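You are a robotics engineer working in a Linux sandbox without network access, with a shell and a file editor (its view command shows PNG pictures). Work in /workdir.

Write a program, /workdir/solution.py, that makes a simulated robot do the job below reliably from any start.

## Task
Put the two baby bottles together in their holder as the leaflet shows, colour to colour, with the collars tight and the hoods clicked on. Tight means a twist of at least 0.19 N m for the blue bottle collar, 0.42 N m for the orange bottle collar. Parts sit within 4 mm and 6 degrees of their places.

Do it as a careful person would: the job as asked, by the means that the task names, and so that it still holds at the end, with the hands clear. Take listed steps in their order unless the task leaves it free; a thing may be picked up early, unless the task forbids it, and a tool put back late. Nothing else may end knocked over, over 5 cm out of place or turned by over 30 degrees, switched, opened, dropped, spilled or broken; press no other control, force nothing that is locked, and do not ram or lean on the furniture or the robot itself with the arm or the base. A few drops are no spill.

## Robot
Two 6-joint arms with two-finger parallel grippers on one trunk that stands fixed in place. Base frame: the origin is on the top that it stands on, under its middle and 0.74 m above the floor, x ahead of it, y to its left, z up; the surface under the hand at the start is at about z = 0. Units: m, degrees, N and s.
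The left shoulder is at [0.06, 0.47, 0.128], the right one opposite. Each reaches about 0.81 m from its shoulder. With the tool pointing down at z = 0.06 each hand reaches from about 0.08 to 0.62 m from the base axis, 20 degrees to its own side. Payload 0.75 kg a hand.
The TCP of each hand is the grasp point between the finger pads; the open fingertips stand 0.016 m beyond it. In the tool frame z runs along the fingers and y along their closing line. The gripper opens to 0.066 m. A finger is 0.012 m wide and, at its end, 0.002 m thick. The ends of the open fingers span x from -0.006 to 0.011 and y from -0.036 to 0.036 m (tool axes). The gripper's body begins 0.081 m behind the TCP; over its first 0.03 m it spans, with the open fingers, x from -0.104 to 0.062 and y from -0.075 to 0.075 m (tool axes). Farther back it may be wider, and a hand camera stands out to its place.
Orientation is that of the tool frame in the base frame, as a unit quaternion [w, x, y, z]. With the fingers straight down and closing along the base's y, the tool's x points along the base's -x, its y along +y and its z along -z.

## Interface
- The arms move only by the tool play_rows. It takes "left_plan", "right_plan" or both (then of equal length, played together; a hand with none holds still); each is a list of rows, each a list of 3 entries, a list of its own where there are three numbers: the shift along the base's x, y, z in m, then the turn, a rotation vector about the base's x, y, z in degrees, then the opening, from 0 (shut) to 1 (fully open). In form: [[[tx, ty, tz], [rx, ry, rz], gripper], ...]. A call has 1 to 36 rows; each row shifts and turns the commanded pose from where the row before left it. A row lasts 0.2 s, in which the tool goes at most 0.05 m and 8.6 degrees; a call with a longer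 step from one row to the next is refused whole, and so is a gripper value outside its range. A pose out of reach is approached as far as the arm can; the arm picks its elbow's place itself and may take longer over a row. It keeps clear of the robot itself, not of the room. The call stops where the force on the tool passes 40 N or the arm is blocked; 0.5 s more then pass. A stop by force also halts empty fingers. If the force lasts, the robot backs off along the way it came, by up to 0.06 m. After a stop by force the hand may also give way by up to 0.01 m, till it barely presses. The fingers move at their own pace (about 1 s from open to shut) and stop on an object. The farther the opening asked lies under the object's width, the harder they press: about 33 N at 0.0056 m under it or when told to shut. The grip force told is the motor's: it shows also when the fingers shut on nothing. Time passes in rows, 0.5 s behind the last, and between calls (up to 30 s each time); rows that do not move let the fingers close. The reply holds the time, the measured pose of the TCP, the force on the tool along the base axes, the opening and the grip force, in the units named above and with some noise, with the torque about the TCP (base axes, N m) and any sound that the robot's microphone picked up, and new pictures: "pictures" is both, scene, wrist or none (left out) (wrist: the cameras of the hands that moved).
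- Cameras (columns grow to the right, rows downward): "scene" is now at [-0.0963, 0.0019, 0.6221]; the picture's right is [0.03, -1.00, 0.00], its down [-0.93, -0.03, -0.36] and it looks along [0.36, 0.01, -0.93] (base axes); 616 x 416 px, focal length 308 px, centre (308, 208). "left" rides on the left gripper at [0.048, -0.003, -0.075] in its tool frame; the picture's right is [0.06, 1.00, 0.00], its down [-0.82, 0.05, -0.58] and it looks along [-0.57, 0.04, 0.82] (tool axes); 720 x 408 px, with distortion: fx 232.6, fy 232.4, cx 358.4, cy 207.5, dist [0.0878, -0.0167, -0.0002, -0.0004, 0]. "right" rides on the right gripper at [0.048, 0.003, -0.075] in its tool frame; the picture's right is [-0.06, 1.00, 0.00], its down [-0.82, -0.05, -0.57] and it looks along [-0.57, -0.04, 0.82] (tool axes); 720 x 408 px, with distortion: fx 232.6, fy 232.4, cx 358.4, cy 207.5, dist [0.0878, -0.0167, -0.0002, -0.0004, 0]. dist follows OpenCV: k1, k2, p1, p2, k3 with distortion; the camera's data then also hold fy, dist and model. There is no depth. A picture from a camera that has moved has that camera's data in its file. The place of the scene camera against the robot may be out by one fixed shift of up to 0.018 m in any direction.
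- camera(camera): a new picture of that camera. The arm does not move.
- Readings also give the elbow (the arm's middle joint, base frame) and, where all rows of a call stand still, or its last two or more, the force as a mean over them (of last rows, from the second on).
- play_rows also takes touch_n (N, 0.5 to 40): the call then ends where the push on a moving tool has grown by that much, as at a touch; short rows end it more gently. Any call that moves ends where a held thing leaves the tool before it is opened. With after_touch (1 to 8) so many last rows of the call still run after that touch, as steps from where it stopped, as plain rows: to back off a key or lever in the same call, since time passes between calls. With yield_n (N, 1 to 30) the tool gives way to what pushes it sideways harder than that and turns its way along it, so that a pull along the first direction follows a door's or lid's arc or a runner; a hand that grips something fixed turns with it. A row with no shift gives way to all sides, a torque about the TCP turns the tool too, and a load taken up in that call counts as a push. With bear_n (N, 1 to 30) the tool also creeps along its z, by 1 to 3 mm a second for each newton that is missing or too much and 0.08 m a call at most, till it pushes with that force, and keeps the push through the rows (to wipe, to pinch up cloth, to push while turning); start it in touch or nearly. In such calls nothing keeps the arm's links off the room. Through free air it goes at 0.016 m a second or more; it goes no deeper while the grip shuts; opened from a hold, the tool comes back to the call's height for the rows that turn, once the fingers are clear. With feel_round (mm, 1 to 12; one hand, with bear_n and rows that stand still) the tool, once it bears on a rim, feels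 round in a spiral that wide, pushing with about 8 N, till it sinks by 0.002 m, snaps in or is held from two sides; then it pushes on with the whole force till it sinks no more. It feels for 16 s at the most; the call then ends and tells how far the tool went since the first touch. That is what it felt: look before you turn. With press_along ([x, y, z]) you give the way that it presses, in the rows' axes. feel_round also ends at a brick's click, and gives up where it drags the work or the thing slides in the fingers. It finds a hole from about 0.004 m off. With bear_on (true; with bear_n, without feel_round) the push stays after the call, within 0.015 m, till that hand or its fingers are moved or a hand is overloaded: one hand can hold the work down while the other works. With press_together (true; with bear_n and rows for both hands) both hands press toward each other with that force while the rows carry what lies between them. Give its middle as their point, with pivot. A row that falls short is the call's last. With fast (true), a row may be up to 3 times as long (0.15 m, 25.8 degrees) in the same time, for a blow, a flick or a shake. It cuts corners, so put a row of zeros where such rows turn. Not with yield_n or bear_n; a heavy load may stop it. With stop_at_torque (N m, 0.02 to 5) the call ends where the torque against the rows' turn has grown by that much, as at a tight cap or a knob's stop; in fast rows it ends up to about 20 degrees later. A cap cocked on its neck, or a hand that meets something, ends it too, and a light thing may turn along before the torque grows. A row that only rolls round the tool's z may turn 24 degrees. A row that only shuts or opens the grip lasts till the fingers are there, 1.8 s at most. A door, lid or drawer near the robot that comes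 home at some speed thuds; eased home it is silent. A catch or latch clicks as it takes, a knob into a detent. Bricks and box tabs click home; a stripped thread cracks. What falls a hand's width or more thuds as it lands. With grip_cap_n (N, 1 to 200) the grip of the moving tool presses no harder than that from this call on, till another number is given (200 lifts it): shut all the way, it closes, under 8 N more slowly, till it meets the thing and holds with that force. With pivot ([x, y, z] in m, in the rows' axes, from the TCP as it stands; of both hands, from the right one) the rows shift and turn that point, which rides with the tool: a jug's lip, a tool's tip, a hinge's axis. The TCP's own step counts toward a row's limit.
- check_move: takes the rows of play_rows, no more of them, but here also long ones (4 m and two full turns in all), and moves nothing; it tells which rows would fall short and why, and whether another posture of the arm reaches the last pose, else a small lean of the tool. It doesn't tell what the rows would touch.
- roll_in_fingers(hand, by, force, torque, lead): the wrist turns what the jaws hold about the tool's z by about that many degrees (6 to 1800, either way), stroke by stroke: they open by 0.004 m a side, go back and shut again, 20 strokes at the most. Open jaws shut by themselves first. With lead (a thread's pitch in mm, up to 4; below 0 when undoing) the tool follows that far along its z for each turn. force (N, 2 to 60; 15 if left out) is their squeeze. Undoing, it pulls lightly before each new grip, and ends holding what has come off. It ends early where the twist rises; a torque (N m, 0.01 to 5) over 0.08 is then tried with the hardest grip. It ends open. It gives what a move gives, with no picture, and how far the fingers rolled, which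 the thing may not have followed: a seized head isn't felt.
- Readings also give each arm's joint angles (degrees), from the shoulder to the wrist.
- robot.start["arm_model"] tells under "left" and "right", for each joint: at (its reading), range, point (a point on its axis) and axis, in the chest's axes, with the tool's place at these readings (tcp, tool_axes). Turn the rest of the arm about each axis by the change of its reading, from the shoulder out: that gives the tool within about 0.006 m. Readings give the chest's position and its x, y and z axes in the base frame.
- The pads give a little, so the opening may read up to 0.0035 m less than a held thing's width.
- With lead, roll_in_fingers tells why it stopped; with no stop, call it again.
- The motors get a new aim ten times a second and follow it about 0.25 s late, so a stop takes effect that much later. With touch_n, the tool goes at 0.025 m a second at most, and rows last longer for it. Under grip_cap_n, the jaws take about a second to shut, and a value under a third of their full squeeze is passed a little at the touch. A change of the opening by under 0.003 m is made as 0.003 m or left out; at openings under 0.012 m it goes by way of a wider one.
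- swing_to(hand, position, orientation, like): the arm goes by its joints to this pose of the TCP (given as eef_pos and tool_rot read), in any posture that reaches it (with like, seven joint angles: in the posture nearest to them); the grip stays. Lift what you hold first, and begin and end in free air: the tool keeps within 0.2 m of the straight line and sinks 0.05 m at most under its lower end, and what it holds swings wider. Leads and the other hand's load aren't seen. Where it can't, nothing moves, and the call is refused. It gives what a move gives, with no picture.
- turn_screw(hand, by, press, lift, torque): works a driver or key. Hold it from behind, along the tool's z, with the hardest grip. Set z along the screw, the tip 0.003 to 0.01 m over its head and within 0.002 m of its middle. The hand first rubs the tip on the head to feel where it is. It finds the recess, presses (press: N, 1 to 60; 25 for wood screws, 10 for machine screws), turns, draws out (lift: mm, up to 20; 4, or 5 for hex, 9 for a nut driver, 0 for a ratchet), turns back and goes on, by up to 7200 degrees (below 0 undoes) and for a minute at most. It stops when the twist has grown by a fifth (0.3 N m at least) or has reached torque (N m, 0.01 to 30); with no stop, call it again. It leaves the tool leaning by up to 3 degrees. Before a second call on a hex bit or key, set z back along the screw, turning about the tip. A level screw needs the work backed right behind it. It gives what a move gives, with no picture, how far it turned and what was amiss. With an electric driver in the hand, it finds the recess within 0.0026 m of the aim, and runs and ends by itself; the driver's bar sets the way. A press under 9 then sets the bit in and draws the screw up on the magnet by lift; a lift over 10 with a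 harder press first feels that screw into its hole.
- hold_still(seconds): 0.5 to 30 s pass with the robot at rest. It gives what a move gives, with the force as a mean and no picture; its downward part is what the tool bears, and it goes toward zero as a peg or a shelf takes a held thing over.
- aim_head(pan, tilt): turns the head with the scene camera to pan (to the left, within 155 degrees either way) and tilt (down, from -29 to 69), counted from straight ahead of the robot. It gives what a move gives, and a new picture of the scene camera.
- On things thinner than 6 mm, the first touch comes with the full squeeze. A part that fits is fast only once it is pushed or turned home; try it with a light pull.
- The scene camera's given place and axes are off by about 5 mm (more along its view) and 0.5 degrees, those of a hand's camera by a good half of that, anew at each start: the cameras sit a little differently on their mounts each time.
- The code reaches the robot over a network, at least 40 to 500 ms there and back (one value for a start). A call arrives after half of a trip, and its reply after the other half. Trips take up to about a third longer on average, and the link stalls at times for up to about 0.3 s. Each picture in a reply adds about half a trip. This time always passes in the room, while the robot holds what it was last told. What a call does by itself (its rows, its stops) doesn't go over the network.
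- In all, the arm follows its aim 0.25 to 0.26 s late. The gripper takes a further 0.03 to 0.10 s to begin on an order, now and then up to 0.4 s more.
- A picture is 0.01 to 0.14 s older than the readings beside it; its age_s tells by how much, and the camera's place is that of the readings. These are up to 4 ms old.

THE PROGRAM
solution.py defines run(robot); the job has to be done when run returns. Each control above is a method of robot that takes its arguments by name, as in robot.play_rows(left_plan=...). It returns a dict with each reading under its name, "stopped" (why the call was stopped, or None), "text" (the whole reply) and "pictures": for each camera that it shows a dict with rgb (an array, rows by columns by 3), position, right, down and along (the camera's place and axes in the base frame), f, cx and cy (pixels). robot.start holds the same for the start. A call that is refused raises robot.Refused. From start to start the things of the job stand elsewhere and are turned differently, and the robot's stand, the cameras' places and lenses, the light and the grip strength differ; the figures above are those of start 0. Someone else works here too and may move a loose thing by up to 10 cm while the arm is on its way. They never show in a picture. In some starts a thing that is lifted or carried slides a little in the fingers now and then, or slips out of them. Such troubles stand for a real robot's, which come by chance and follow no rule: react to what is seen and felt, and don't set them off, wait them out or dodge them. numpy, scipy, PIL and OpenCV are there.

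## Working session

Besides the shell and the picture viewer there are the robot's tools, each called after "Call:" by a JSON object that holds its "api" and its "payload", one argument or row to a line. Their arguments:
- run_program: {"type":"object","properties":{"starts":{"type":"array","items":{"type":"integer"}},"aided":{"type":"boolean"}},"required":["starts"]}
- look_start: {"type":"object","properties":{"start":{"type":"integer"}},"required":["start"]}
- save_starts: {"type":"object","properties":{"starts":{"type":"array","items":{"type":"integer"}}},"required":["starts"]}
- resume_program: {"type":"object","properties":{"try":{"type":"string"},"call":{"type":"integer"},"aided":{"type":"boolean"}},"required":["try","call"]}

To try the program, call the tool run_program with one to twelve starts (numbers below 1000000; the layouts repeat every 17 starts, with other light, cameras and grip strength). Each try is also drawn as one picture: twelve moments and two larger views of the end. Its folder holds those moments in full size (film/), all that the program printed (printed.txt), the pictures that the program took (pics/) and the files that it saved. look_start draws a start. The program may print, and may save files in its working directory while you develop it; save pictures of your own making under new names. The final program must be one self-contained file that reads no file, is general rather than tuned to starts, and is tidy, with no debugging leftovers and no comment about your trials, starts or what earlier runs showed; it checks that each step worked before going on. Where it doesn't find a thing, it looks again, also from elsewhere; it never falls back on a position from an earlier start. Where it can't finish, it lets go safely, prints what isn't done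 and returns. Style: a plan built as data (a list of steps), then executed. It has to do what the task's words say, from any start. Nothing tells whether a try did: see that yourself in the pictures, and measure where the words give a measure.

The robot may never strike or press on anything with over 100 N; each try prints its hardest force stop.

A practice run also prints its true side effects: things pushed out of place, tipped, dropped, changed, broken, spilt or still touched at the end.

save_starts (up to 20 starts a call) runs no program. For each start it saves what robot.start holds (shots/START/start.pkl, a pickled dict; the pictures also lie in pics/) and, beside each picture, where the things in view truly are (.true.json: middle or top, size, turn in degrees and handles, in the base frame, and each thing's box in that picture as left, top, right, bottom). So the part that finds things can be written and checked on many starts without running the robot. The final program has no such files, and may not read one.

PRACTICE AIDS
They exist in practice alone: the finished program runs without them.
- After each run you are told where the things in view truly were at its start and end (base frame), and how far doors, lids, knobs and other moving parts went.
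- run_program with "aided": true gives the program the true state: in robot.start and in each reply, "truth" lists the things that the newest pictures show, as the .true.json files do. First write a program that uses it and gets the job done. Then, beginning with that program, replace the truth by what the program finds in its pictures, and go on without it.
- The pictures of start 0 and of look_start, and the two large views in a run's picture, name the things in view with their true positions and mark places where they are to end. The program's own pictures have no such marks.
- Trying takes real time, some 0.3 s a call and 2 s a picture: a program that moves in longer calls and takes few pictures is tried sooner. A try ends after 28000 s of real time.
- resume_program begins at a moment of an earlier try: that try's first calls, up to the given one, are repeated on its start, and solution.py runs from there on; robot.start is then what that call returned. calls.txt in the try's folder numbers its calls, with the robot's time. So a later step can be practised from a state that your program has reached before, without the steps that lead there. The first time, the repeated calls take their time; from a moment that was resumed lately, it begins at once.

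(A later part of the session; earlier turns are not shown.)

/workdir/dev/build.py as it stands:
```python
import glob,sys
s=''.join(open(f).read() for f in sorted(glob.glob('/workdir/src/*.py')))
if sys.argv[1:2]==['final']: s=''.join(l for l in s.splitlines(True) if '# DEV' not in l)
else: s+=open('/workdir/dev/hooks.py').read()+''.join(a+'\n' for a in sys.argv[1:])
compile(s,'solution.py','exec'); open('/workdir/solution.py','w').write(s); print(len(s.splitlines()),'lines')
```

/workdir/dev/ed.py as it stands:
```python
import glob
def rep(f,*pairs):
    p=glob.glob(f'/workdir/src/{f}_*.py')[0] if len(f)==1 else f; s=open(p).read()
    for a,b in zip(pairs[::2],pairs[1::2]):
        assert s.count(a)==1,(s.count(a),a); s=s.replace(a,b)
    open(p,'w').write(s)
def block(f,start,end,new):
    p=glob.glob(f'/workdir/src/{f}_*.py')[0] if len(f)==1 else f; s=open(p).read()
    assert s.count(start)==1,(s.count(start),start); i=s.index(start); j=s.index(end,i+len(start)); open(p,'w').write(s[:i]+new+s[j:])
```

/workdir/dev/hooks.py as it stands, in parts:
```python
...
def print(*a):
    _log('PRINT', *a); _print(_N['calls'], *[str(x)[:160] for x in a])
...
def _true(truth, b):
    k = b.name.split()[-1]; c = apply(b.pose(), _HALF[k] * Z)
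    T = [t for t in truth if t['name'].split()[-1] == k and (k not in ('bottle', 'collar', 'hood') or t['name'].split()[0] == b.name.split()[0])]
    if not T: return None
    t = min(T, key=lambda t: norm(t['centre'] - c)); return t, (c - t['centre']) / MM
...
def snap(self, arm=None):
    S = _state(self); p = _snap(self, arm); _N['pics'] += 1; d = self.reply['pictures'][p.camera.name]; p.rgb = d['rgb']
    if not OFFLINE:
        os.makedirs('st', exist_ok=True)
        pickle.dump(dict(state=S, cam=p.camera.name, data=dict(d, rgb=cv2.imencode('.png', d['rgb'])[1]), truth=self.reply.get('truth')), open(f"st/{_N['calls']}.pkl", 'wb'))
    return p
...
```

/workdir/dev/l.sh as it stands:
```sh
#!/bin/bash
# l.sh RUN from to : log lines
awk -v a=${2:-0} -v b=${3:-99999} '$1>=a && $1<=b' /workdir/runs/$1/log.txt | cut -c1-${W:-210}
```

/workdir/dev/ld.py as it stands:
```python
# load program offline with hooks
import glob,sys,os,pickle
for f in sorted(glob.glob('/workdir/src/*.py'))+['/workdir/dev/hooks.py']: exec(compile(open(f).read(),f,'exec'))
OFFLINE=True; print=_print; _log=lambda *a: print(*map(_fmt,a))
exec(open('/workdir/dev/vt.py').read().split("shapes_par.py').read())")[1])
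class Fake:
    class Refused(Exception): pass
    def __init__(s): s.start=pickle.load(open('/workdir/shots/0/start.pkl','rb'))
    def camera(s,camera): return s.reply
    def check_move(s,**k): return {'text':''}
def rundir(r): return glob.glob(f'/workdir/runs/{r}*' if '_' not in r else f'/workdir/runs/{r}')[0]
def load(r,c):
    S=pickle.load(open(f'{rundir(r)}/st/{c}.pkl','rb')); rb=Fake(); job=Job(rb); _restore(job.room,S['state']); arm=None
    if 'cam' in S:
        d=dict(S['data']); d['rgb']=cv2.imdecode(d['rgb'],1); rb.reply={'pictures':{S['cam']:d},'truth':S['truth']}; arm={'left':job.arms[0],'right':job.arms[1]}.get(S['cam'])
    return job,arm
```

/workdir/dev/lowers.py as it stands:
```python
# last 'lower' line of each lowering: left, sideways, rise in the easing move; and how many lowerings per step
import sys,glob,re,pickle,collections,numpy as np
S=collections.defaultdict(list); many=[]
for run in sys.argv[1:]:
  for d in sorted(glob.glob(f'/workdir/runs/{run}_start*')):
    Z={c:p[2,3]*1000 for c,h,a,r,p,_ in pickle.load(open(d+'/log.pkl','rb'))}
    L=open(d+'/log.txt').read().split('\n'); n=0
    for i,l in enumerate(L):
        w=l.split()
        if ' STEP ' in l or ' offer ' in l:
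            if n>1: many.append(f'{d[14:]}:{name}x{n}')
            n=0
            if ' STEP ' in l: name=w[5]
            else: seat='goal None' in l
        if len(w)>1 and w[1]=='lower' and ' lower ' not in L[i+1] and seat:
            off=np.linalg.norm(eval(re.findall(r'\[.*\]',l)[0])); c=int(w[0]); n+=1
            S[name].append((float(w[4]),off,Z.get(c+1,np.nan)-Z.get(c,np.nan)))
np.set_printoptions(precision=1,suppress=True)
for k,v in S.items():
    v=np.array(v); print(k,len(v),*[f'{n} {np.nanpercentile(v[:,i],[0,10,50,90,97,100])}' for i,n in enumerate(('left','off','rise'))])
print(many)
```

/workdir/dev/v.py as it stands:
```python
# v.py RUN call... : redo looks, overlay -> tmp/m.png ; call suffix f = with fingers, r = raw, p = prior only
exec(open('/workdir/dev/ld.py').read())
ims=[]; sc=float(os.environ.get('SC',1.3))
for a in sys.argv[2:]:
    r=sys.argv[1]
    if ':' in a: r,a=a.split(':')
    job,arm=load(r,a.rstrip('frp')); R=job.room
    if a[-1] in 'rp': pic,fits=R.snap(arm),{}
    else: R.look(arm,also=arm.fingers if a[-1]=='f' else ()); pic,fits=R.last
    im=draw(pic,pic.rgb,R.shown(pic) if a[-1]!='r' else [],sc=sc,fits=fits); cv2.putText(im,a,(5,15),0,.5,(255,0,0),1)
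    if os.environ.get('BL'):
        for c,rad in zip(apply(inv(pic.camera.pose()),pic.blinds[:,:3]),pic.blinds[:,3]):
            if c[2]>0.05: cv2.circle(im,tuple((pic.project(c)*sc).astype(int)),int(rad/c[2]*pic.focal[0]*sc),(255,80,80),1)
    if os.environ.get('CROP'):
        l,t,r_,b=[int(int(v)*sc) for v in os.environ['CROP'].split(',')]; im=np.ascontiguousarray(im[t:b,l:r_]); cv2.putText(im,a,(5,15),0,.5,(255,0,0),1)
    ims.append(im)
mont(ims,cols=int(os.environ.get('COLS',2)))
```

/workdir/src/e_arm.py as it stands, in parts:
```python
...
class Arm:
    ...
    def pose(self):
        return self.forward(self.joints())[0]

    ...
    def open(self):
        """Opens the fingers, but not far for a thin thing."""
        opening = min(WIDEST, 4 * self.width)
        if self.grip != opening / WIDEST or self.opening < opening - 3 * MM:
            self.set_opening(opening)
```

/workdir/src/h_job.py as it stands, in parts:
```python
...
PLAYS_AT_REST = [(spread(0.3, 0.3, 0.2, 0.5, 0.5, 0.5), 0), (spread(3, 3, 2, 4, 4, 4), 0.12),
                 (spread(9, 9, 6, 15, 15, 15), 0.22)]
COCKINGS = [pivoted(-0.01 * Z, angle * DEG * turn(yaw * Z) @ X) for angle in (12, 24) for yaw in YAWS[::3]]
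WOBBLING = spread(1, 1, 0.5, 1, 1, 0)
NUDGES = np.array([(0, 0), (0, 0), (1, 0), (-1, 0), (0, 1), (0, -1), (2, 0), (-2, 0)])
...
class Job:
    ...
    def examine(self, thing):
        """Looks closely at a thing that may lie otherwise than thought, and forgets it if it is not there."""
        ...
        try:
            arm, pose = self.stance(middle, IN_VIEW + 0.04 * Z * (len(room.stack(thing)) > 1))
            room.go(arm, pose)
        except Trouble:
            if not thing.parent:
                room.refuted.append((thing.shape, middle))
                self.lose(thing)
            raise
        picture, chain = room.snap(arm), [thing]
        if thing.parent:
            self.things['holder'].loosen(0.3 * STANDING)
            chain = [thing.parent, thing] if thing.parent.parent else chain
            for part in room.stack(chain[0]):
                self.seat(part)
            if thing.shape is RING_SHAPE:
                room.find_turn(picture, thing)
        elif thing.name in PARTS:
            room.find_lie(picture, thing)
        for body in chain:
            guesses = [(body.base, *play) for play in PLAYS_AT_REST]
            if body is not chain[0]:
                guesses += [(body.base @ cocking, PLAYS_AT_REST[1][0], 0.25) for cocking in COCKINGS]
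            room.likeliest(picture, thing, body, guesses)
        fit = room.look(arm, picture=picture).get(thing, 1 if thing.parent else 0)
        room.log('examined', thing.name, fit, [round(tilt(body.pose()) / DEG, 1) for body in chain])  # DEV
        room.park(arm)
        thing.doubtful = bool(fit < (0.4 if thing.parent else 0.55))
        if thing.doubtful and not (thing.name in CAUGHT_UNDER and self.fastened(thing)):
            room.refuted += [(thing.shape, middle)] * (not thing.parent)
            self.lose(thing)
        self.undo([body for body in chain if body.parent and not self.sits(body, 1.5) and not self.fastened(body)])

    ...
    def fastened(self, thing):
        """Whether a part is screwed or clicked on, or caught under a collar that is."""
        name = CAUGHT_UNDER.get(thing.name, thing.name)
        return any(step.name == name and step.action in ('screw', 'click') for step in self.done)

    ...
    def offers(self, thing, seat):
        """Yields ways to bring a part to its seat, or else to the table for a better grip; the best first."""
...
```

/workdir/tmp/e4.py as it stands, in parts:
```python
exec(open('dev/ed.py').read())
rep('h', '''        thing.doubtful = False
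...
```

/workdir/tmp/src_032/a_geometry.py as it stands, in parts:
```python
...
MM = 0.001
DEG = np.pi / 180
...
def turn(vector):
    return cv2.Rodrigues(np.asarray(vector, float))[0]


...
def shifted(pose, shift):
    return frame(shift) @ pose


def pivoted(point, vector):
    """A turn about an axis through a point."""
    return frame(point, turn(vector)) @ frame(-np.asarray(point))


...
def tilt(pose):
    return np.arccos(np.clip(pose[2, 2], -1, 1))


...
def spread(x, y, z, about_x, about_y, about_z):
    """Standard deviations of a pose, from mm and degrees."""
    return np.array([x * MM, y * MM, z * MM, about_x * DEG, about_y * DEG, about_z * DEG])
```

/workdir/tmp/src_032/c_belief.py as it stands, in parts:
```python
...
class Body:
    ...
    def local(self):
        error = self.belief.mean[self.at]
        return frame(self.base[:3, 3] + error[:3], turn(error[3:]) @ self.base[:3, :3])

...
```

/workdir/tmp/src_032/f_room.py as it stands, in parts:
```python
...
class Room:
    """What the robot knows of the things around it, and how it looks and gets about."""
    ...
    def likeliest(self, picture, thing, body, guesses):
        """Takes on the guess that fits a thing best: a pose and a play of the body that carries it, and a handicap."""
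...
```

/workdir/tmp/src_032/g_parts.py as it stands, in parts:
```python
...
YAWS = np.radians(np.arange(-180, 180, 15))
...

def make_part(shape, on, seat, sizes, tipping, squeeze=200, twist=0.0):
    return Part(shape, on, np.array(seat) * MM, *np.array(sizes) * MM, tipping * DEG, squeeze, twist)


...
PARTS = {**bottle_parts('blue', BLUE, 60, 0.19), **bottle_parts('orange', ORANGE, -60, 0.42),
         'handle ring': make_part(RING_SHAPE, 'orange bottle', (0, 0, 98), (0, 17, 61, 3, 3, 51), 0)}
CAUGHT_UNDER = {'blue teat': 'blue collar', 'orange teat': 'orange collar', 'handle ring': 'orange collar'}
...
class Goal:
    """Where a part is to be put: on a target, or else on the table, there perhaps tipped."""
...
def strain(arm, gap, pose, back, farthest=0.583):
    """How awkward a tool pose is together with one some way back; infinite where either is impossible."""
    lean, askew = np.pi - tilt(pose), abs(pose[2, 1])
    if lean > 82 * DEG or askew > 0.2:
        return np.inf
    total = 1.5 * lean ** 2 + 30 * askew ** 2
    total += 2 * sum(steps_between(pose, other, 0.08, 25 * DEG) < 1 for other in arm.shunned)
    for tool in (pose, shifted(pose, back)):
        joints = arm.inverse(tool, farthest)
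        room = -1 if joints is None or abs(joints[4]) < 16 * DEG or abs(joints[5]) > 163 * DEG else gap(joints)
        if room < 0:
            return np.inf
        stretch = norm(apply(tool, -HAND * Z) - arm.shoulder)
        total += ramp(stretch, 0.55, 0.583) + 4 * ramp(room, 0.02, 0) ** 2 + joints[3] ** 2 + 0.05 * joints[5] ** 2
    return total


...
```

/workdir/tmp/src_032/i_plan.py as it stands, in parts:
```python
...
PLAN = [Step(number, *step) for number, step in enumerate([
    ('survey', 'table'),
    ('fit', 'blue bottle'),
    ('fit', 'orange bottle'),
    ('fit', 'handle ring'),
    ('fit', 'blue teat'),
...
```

Call:
{"api": "run_program", "payload": {
  "starts": [27,28,29,30,31,32],
  "aided": true
}}

```text
start 27: the program ran to its end; ended at 1327 s after 638 calls; force stops 0; side effects: none; picture: runs/033_start27/film.png
truly, at the start (base frame, m): bottle holder middle [0.207, 0.062, 0.015], turned -61.0 degrees; blue baby bottle middle [0.219, 0.228, 0.058], turned 94.0 degrees; bottle teat middle [0.191, 0.414, 0.021], turned -1.0 degrees; orange baby bottle middle [0.145, -0.191, 0.058], turned 81.0 degrees; bottle teat middle [0.061, -0.134, 0.021], turned 95.0 degrees; orange handle ring middle [0.29, -0.245, 0.025], turned 51.0 degrees; blue bottle collar middle [0.116, -0.345, 0.009], turned 56.0 degrees; blue bottle hood middle [0.06, 0.276, 0.022], turned -122.0 degrees; orange bottle collar middle [0.047, 0.093, 0.009], turned 56.0 degrees; orange bottle hood middle [-0.045, -0.226, 0.022], turned 168.0 degrees; leaflet middle [0.441, 0.045, 0.133], turned -90.0 degrees; mug middle [0.48, 0.57, 0.048], turned -50.0 degrees
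truly, at the end (base frame, m): bottle holder middle [0.207, 0.062, 0.015], turned -61.0 degrees; blue baby bottle middle [0.178, 0.113, 0.064], turned 7.0 degrees; orange baby bottle middle [0.237, 0.011, 0.064], turned 77.0 degrees; orange handle ring middle [0.237, 0.012, 0.085], turned 118.0 degrees; blue bottle collar middle [0.178, 0.113, 0.119], turned 164.0 degrees; blue bottle hood middle [0.178, 0.113, 0.143], turned -171.0 degrees; orange bottle collar middle [0.237, 0.011, 0.118], turned 64.0 degrees; orange bottle hood middle [0.237, 0.011, 0.143], turned 147.0 degrees; mug middle [0.48, 0.57, 0.048], turned -50.0 degrees; leaflet middle [0.441, 0.045, 0.133], turned -90.0 degrees
129 Trying to fit the blue teat: the blue teat is not where it was
494 Trying to fit the blue hood: the blue hood is not where it was
571 Trying to fit the orange hood: the orange hood is not where it was
638 Both bottles are put together.
638 pics 149 real 1691 cpu 110

start 28: the program ran to its end; ended at 1635 s after 703 calls; force stops 0; side effects: none; picture: runs/033_start28/film.png
truly, at the start (base frame, m): bottle holder middle [0.178, 0.141, 0.015], turned -77.0 degrees; blue baby bottle middle [0.019, 0.143, 0.058], turned -141.0 degrees; bottle teat middle [-0.003, 0.281, 0.021], turned 168.0 degrees; orange baby bottle middle [0.311, 0.117, 0.058], turned 106.0 degrees; bottle teat middle [0.097, -0.04, 0.021], turned -61.0 degrees; orange handle ring middle [0.024, -0.151, 0.025], turned -113.0 degrees; blue bottle collar middle [0.233, -0.345, 0.009], turned -120.0 degrees; blue bottle hood middle [0.298, 0.251, 0.022], turned -3.0 degrees; orange bottle collar middle [0.174, 0.33, 0.009], turned 176.0 degrees; orange bottle hood middle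 [0.277, -0.227, 0.022], turned 119.0 degrees; leaflet middle [0.469, 0.185, 0.133], turned -94.0 degrees
truly, at the end (base frame, m): bottle holder middle [0.178, 0.141, 0.015], turned -78.0 degrees; blue baby bottle middle [0.165, 0.199, 0.064], turned -132.0 degrees; orange baby bottle middle [0.191, 0.082, 0.064], turned 89.0 degrees; orange handle ring middle [0.191, 0.083, 0.085], turned 102.0 degrees; blue bottle collar middle [0.165, 0.199, 0.119], turned -48.0 degrees; blue bottle hood middle [0.165, 0.199, 0.143], turned -22.0 degrees; orange bottle collar middle [0.191, 0.082, 0.118], turned 143.0 degrees; orange bottle hood middle [0.191, 0.082, 0.143], turned 148.0 degrees; leaflet middle [0.469, 0.185, 0.133], turned -94.0 degrees; mug middle [0.53, 0.62, 0.048], turned -50.0 degrees
98 Trying to fit the handle ring: the handle ring is not where it was
200 Trying to fit the blue teat: the blue teat does not sit right
703 Both bottles are put together.
703 pics 162 real 2013 cpu 144

start 29: the program ran to its end; ended at 1330 s after 575 calls; force stops 0; side effects: none; picture: runs/033_start29/film.png
truly, at the start (base frame, m): bottle holder middle [0.243, 0.025, 0.015], turned 110.0 degrees; blue baby bottle middle [0.047, 0.275, 0.058], turned 137.0 degrees; bottle teat middle [0.06, 0.165, 0.021], turned -73.0 degrees; orange baby bottle middle [0.42, -0.332, 0.058], turned -110.0 degrees; bottle teat middle [0.063, -0.201, 0.021], turned 127.0 degrees; orange handle ring middle [0.265, -0.259, 0.025], turned 70.0 degrees; blue bottle collar middle [0.127, -0.296, 0.009], turned -52.0 degrees; blue bottle hood middle [0.114, 0.042, 0.022], turned 159.0 degrees; orange bottle collar middle [0.268, 0.206, 0.009], turned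 148.0 degrees; orange bottle hood middle [0.211, -0.392, 0.022], turned -16.0 degrees; leaflet middle [0.492, 0.043, 0.133], turned -96.0 degrees
truly, at the end (base frame, m): bottle holder middle [0.243, 0.025, 0.015], turned 109.0 degrees; blue baby bottle middle [0.224, 0.082, 0.064], turned 99.0 degrees; orange baby bottle middle [0.262, -0.032, 0.064], turned -60.0 degrees; orange handle ring middle [0.262, -0.031, 0.085], turned 109.0 degrees; blue bottle collar middle [0.224, 0.082, 0.119], turned -73.0 degrees; blue bottle hood middle [0.224, 0.082, 0.143], turned -151.0 degrees; orange bottle collar middle [0.262, -0.032, 0.118], turned 74.0 degrees; orange bottle hood middle [0.262, -0.032, 0.143], turned 16.0 degrees; mug middle [0.53, 0.52, 0.048], turned -50.0 degrees
265 Trying to fit the orange collar: the orange collar does not sit right
575 Both bottles are put together.
575 pics 133 real 1727 cpu 112

start 30: the program ran to its end; ended at 348 s after 158 calls; force stops 0; side effects: none; picture: runs/033_start30/film.png
truly, at the start (base frame, m): bottle holder middle [0.188, 0.126, 0.015], turned -101.0 degrees; blue baby bottle middle [0.282, 0.323, 0.058], turned 164.0 degrees; bottle teat middle [0.251, 0.477, 0.021], turned -114.0 degrees; orange baby bottle middle [0.267, -0.058, 0.058], turned -155.0 degrees; bottle teat middle [0.306, 0.134, 0.021], turned 98.0 degrees; orange handle ring middle [0.342, -0.216, 0.025], turned 3.0 degrees; blue bottle collar middle [0.164, -0.179, 0.009], turned 27.0 degrees; blue bottle hood middle [0.172, 0.328, 0.022], turned 149.0 degrees; orange bottle collar middle [0.043, 0.133, 0.009], turned 94.0 degrees; orange bottle hood middle [0.156, -0.308, 0.022], turned -149.0 degrees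; mug middle [0.53, 0.62, 0.048], turned -50.0 degrees; leaflet middle [0.47, 0.151, 0.133], turned -85.0 degrees
truly, at the end (base frame, m): bottle holder middle [0.188, 0.126, 0.015], turned -101.0 degrees; blue baby bottle middle [0.2, 0.185, 0.064], turned 119.0 degrees; bottle teat middle [0.251, 0.477, 0.021], turned -114.0 degrees; orange baby bottle middle [0.178, 0.066, 0.064], turned -136.0 degrees; bottle teat middle [0.306, 0.134, 0.021], turned 98.0 degrees; orange handle ring middle [0.185, 0.063, 0.098], turned 76.0 degrees; blue bottle collar middle [0.164, -0.179, 0.009], turned 27.0 degrees; blue bottle hood middle [0.172, 0.328, 0.022], turned 149.0 degrees; orange bottle collar middle [0.043, 0.133, 0.009], turned 94.0 degrees; orange bottle hood middle [0.156, -0.308, 0.022], turned -149.0 degrees; leaflet middle [0.47, 0.151, 0.133], turned -85.0 degrees; mug middle [0.53, 0.62, 0.048], turned -50.0 degrees
36 Trying to fit the blue bottle: stopped in row 9 (left hand): the held thing left the tool; the commanded pose is now the measured one
114 Trying to fit the handle ring: the handle ring has moved
143 Trying to fit the handle ring: the handle ring is not where it was
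153 Trying to fit the handle ring: no hand can take the handle ring
155 Trying to fit the handle ring: no hand can take the handle ring
157 Trying to fit the handle ring: no hand can take the handle ring
158 Not done: fit the handle ring, fit the blue teat, fit the orange teat, fit the blue collar, screw the blue collar, fit the orange collar, screw the orange colla
158 pics 44 real 388 cpu 30

start 31: the program ran to its end; ended at 1342 s after 578 calls; force stops 0; side effects: none; picture: runs/033_start31/film.png
truly, at the start (base frame, m): bottle holder middle [0.172, -0.001, 0.015], turned -99.0 degrees; blue baby bottle middle [0.239, 0.184, 0.058], turned -174.0 degrees; bottle teat middle [0.316, 0.221, 0.021], turned 4.0 degrees; orange baby bottle middle [0.291, -0.165, 0.058], turned 78.0 degrees; bottle teat middle [0.092, -0.331, 0.021], turned -75.0 degrees; orange handle ring middle [0.321, -0.286, 0.025], turned 41.0 degrees; blue bottle collar middle [0.004, -0.229, 0.009], turned 26.0 degrees; blue bottle hood middle [0.226, 0.314, 0.022], turned -100.0 degrees; orange bottle collar middle [0.015, 0.19, 0.009], turned -159.0 degrees; orange bottle hood middle [0.213, -0.302, 0.022], turned -180.0 degrees; leaflet middle [0.487, 0.016, 0.133], turned -84.0 degrees
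truly, at the end (base frame, m): bottle holder middle [0.173, -0.001, 0.015], turned -99.0 degrees; blue baby bottle middle [0.181, 0.059, 0.064], turned 125.0 degrees; orange baby bottle middle [0.165, -0.06, 0.064], turned 112.0 degrees; bottle teat middle [0.165, -0.059, 0.137], turned -75.0 degrees; orange handle ring middle [0.165, -0.06, 0.085], turned 79.0 degrees; blue bottle collar middle [0.181, 0.059, 0.119], turned -54.0 degrees; blue bottle hood middle [0.181, 0.059, 0.143], turned -123.0 degrees; orange bottle collar middle [0.165, -0.06, 0.118], turned -140.0 degrees; orange bottle hood middle [0.165, -0.06, 0.143], turned -145.0 degrees; mug middle [0.53, 0.52, 0.048], turned -50.0 degrees
131 Trying to fit the blue teat: the blue teat is not where it was
578 Both bottles are put together.
578 pics 126 real 1700 cpu 109

start 32: the program ran to its end; ended at 1273 s after 595 calls; force stops 0; side effects: none; picture: runs/033_start32/film.png
truly, at the start (base frame, m): bottle holder middle [0.203, -0.032, 0.015], turned -91.0 degrees; blue baby bottle middle [0.249, 0.151, 0.058], turned -33.0 degrees; bottle teat middle [0.039, 0.138, 0.021], turned -31.0 degrees; orange baby bottle middle [0.321, -0.234, 0.058], turned 3.0 degrees; bottle teat middle [0.225, -0.233, 0.021], turned 25.0 degrees; orange handle ring middle [0.344, -0.375, 0.025], turned 114.0 degrees; blue bottle collar middle [0.083, -0.089, 0.009], turned 25.0 degrees; blue bottle hood middle [0.239, 0.261, 0.022], turned -51.0 degrees; orange bottle collar middle [0.142, 0.258, 0.009], turned -120.0 degrees; orange bottle hood middle [0.179, -0.321, 0.022], turned -100.0 degrees; leaflet middle [0.475, 0.079, 0.133], turned -101.0 degrees; mug middle [0.53,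 0.52, 0.048], turned -50.0 degrees
truly, at the end (base frame, m): bottle holder middle [0.204, -0.033, 0.015], turned -92.0 degrees; blue baby bottle middle [0.204, 0.027, 0.064], turned -70.0 degrees; orange baby bottle middle [0.202, -0.093, 0.064], turned 30.0 degrees; bottle teat middle [0.202, -0.093, 0.137], turned 38.0 degrees; orange handle ring middle [0.202, -0.093, 0.085], turned -91.0 degrees; blue bottle collar middle [0.204, 0.027, 0.119], turned -4.0 degrees; blue bottle hood middle [0.204, 0.027, 0.143], turned -85.0 degrees; orange bottle collar middle [0.202, -0.093, 0.118], turned -134.0 degrees; orange bottle hood middle [0.202, -0.093, 0.143], turned -89.0 degrees; mug middle [0.53, 0.52, 0.048], turned -50.0 degrees; leaflet middle [0.475, 0.079, 0.133], turned -101.0 degrees
112 Trying to fit the handle ring: the handle ring is not where it was
484 Trying to fit the blue hood: the blue hood is not where it was
595 Both bottles are put together.
595 pics 139 real 1593 cpu 114
```

```bash
cd /workdir; cp -r src tmp/src_033; export OMP_NUM_THREADS=1 OPENBLAS_NUM_THREADS=1; W=170 dev/l.sh 033_start30 140 153 | grep -v "settle\| go " | awk '!/guess/ || $6>0.6'; python3 dev/lowers.py 033; rm -f tmp/m.png; c=$(grep "examined handle" runs/033_start30/log.txt | tail -1 | cut -d' ' -f1); SC=1 python3 dev/v.py 033_start30 ${c}r >/dev/null; grep -h "examined\|offer" runs/033_start28/log.txt | cut -c1-120 | sed 's/np.float64//g' | head -20
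```

```text
140 DEV cock
142 look right n=8 hring 0.09 [-6.1, 2.0, -13.0] t0.2/27 yaw3.5; obott 0.76 [0.9, -0.9, -0.4] t0.2/0; mug 0.66 
143 look right n=8 hring 0.35 [-6.1, 2.0, -13.0] t0.3/27 yaw3.5; obott 0.80 [0.9, -0.9, -0.4] t0.3/0; bbott 0.69; mug 0.56 
143 PRINT Trying to fit the handle ring: the handle ring is not where it was
145 STEP 3 fit handle ring pics 40 t 304.3 cpu 22.47
148 look scene n=11 hring 0.60 [-1.4, 1.9, -12.0] t4.7/27 
152 look left n=8 hring 0.59 [-2.8, -6.8, -10.0] t15.4/27 yaw-0.5 
152 examined handle ring 0.5862 [np.float64(0.2), np.float64(15.4)]
153 PRINT Trying to fit the handle ring: no hand can take the handle ring
bottle 11 left [-0.8 -0.7 -0.1  0.3  0.3  0.3] off [0.4 0.5 0.7 1.3 1.6 1.7] rise [0.1 0.1 0.1 0.3 0.6 0.7]
ring 5 left [-0.6 -0.4 -0.   0.5  0.6  0.6] off [0.2 0.4 0.7 1.8 2.  2.1] rise [-0.1 -0.   0.1  0.3  0.3  0.3]
teat 8 left [-1.  -1.  -0.5 -0.1 -0.1 -0.1] off [0.4 0.4 0.9 1.1 1.2 1.2] rise [0.  0.1 0.2 0.3 0.3 0.3]
collar 10 left [-0.5 -0.3 -0.   2.4  6.   7.6] off [0.2 0.3 0.8 1.4 1.5 1.5] rise [-0.2 -0.1  0.1  1.5  1.6  1.7]
hood 10 left [-0.9 -0.6 -0.1  0.8  1.1  1.3] off [0.5 0.6 0.8 1.4 1.7 1.9] rise [0.1 0.1 0.2 0.5 0.7 0.8]
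['033_start29:collarx2']
26 offer blue bottle 0.002353 left pitch 0 goal None 0
59 offer orange bottle 0.00267 left pitch 0 goal None 0
92 offer handle ring 1.034 left pitch 30 goal None 0
107 examined handle ring 0.9457 [(69.1)]
108 offer handle ring 3.957 right pitch 64 goal [0.24, -0.08] 0
138 offer handle ring 1.259 left pitch 20 goal None 0
176 offer blue teat 0.001145 left pitch 8.538e-07 goal None 0
207 examined blue teat 0.9074 [(0.3), (23.1)]
208 offer blue teat 0.4126 left pitch 10 goal None 0
234 offer orange teat 0.01711 left pitch 0 goal None 0
266 offer blue collar 2.103 right pitch 0 goal [0.1, -0.08] 0
289 offer blue collar 0.09983 left pitch 10 goal None 0
361 offer orange collar 0.002626 left pitch 0 goal None 0
436 examined handle ring 1 [(0.1), (0.0)]
457 examined handle ring 0.9737 [(0.4), (0.5)]
479 examined handle ring 0.9863 [(0.4), (0.5)]
500 examined handle ring 1 [(0.2), (0.3)]
593 examined handle ring 0.9863 [(0.2), (0.2)]
595 offer blue hood 0.001382 left pitch 0 goal None 0
642 offer orange hood 0.6683 right pitch 20 goal None 0
```

View /workdir/tmp/m.png

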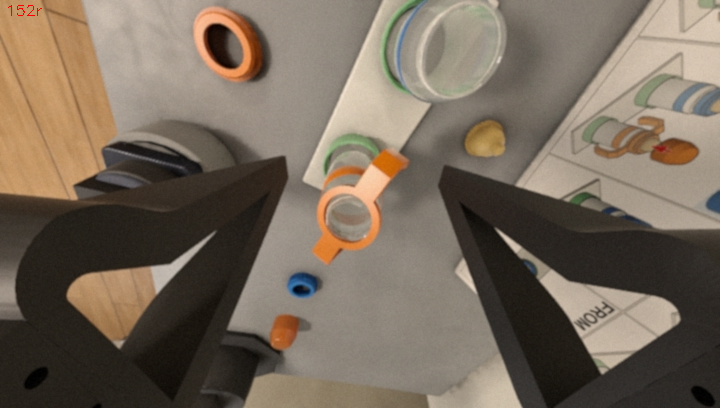

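```bash
cd /workdir && cat > tmp/e5.py <<'EOF'
exec(open('dev/ed.py').read())
rep('h', '''                guesses += [(body.base @ cocking, PLAYS_AT_REST[1][0], 0.25) for cocking in COCKINGS]
''', '''                guesses += [(body.base @ cocking, COCKED, 0.25) for cocking in PARTS[body.name].cockings()]
''',
'''COCKINGS = [pivoted(-0.01 * Z, angle * DEG * turn(yaw * Z) @ X) for angle in (12, 24) for yaw in YAWS[::3]]
''', '''COCKED = spread(3, 3, 3, 5, 5, 5)
''')
rep('g', '''

def make_part(''', '''
    def cockings(self):
        """Poses, counted from where it lies when laid on, in which it may have caught on a rim."""
        return [shifted(pivoted(-8 * MM * Z, angle * DEG * turn(yaw * Z) @ X), (self.entry - self.rest) / 2 * Z)
                for angle in (12, 24) for yaw in YAWS[::3]]


def make_part(''',
"    if lean > 82 * DEG or askew > 0.2:", "    if lean > 82 * DEG or askew > (0.2 if pose[2, 3] < 0.09 else 0.55):")
EOF
python3 tmp/e5.py && python3 dev/build.py && cat > tmp/t1.py <<'EOF'
exec(open('dev/ld.py').read())
import time,re
Room.guess_log=lambda *a:None; Room.report=lambda *a:None
for r in ('032_start121','033_start27','033_start28','033_start29','033_start30','033_start32'):
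  L=open(f'runs/{r}/log.txt').read().split('\n')
  for l in L:
    if ' STEP ' in l: num=int(l.split()[2]); act=l.split()[3]
    if ' examined ' in l and act=='fit':
        w=l.split(); job,arm=load(r,int(w[0])); t=job.things.get(w[2]+' '+w[3])
        if t is None or not t.parent or t.name!=PLAN[num].name: continue
        job.room.go=lambda *a:None; job.room.park=lambda *a:None; job.stance=lambda *a:(arm,None); job.room.log=lambda *a:None
        job.done={s for s in PLAN if s.number<num}
        try: job.examine(t)
        except Trouble as e: print('T',e)
        tr=_true(job.robot.reply['truth'],t)
        part=PARTS[t.name]; seat=Goal(job.things[part.on], part.seat + part.rest * Z, 0, part.entry - part.rest, part.clear - part.rest)
        o=t.known and next(job.offers(t,seat),None)
        print(r,w[0],t.name,t.known,(t.local()[:3,3]-part.seat)/MM,round(tilt(t.local())/DEG,1),'true',tr[0]['tilt'],tr[1],o and (round(o[0],1),o[1].hand,round(180-tilt(o[2])/DEG),o[3] is seat))
EOF
export OMP_NUM_THREADS=1 OPENBLAS_NUM_THREADS=1; python3 tmp/t1.py | sed 's/np.float64//g' | cut -c1-170
```

```text
2043 lines
032_start121 608 orange hood True [ 4.41 -2.58  3.6 ] 20.1 true 21 [-1.51 -2.72  2.34] ((0.5), 'right', 10, True)
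033_start27 502 blue hood True [6.27 0.63 3.87] 17.4 true 25 [-0.49 -1.08  2.12] ((0.2), 'left', 10, True)
033_start27 580 orange hood True [-2.13 -7.87  0.46] 17.7 true 22 [ 0.42 -3.57 -3.11] ((0.7), 'left', 30, True)
033_start28 207 blue teat True [ 6.1  -0.21  3.36] 22.5 true 22 [ 4.77 -2.49 -0.65] ((0.4), 'left', 10, True)
033_start29 278 orange collar True [4.16 0.49 8.39] 8.2 true 19 [ 3.02  5.91 -4.25] ((0.3), 'right', 0, True)
033_start30 152 handle ring True [-1.95  1.11 11.44] 27.4 true 27 [ 0.01 -0.33  0.59] ((7.0), 'left', 0, True)
033_start32 120 handle ring True [-4.07 -4.52 13.17] 25.8 true 26 [-6.97  0.71  0.98] ((0.2), 'right', 10, True)
033_start32 493 blue hood True [ 3.69 -5.67  3.52] 5.5 true 23 [-6.39  5.71  3.51] ((0.1), 'left', 10, True)
```

```bash
cd /workdir && cat > tmp/e6.py <<'EOF'
exec(open('dev/ed.py').read())
rep('g', '''        return [shifted(pivoted(-8 * MM * Z, angle * DEG * turn(yaw * Z) @ X), (self.entry - self.rest) / 2 * Z)
                for angle in (12, 24) for yaw in YAWS[::3]]
''', '''        return [shifted(pivoted(-0.01 * Z, angle * DEG * turn(yaw * Z) @ X), lift * (self.entry - self.rest) * Z)
                for angle, lift in ((12, 0), (24, 0), (24, 0.5)) for yaw in YAWS[::3]]
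''')
rep('h', "COCKED, 0.25)", "COCKED, 0.17)")
EOF
python3 tmp/e6.py && python3 dev/build.py && export OMP_NUM_THREADS=1 OPENBLAS_NUM_THREADS=1; python3 tmp/t1.py | sed 's/np.float64//g' | cut -c1-170
```

```text
2043 lines
032_start121 608 orange hood True [ 4.7  -2.99 -4.47] 22.0 true 21 [ 1.25  3.17 -6.02] ((0.3), 'right', 20, True)
033_start27 502 blue hood True [ 6.96 -0.21  1.86] 18.2 true 25 [ 0.2  -2.84  0.01] ((0.2), 'left', 10, True)
T the orange bottle is not in its place
033_start27 580 orange hood True [-2.41 -6.71  1.88] 17.5 true 22 [ 0.58 -3.51 -2.54] ((0.6), 'left', 30, True)
033_start28 207 blue teat True [ 6.06 -0.31  3.22] 22.4 true 22 [ 4.82 -2.54 -0.78] ((0.4), 'left', 10, True)
033_start29 278 orange collar True [ 0.97  0.38 11.81] 17.7 true 19 [ 0.99  1.98 -1.07] ((0.5), 'right', 0, True)
033_start30 152 handle ring True [-1.97  1.13 11.48] 27.5 true 27 [ 0.02 -0.29  0.64] ((7.0), 'left', 0, True)
033_start32 120 handle ring True [-3.9  -4.26 12.72] 26.1 true 26 [-7.    1.03  0.63] ((0.2), 'right', 10, True)
033_start32 493 blue hood True [ 3.69 -5.67  3.52] 5.5 true 23 [-6.39  5.71  3.51] ((0.1), 'left', 10, True)
```

```bash
cd /workdir && cat > tmp/e7.py <<'EOF'
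exec(open('dev/ed.py').read())
rep('h', '''            if body is not chain[0]:
''', '''            if body is not chain[0] and not fast:
''', "room.likeliest(picture, thing, body, guesses)", "room.likeliest(picture, thing if fast else body, body, guesses)",
"        picture, chain = room.snap(arm), [thing]\n", "        picture, chain, fast = room.snap(arm), [thing], self.fastened(thing)\n",
"not (thing.name in CAUGHT_UNDER and self.fastened(thing)):", "not (fast and thing.name in CAUGHT_UNDER):")
EOF
python3 tmp/e7.py && python3 dev/build.py && export OMP_NUM_THREADS=1 OPENBLAS_NUM_THREADS=1; python3 tmp/t1.py | sed 's/np.float64//g' | cut -c1-130;  K=$(python3 -c "
import pickle
k=[int(round(pickle.load(open(f'shots/{n}/start.pkl','rb'))['left_eef_pos'][0]*1e4)) for n in (30,34)]
D=[{'handle ring':(0,5),'orange hood':(0,-5)},{'handle ring':(2,-5),'blue hood':(4,4),'blue collar':(6,0)}]
print(repr(dict(zip(k,D))))"); python3 dev/build.py "COCK=$K"
```

```text
2043 lines
032_start121 608 orange hood True [ 4.7  -2.99 -4.47] 22.0 true 21 [ 1.25  3.17 -6.02] ((0.3), 'right', 20, True)
033_start27 502 blue hood True [ 6.96 -0.21  1.86] 18.2 true 25 [ 0.2  -2.84  0.01] ((0.2), 'left', 10, True)
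033_start27 580 orange hood True [-2.13 -6.59  0.66] 17.7 true 22 [ 0.17 -1.79 -0.33] ((0.7), 'left', 20, True)
033_start28 207 blue teat True [ 6.06 -0.31  3.22] 22.4 true 22 [ 4.82 -2.54 -0.78] ((0.4), 'left', 10, True)
033_start29 278 orange collar True [ 0.97  0.38 11.81] 17.7 true 19 [ 0.99  1.98 -1.07] ((0.5), 'right', 0, True)
033_start30 152 handle ring True [-1.97  1.13 11.48] 27.5 true 27 [ 0.02 -0.29  0.64] ((7.0), 'left', 0, True)
033_start32 120 handle ring True [-3.9  -4.26 12.72] 26.1 true 26 [-7.    1.03  0.63] ((0.2), 'right', 10, True)
033_start32 493 blue hood True [ 3.69 -5.67  3.52] 5.5 true 23 [-6.39  5.71  3.51] ((0.1), 'left', 10, True)
2044 lines
```

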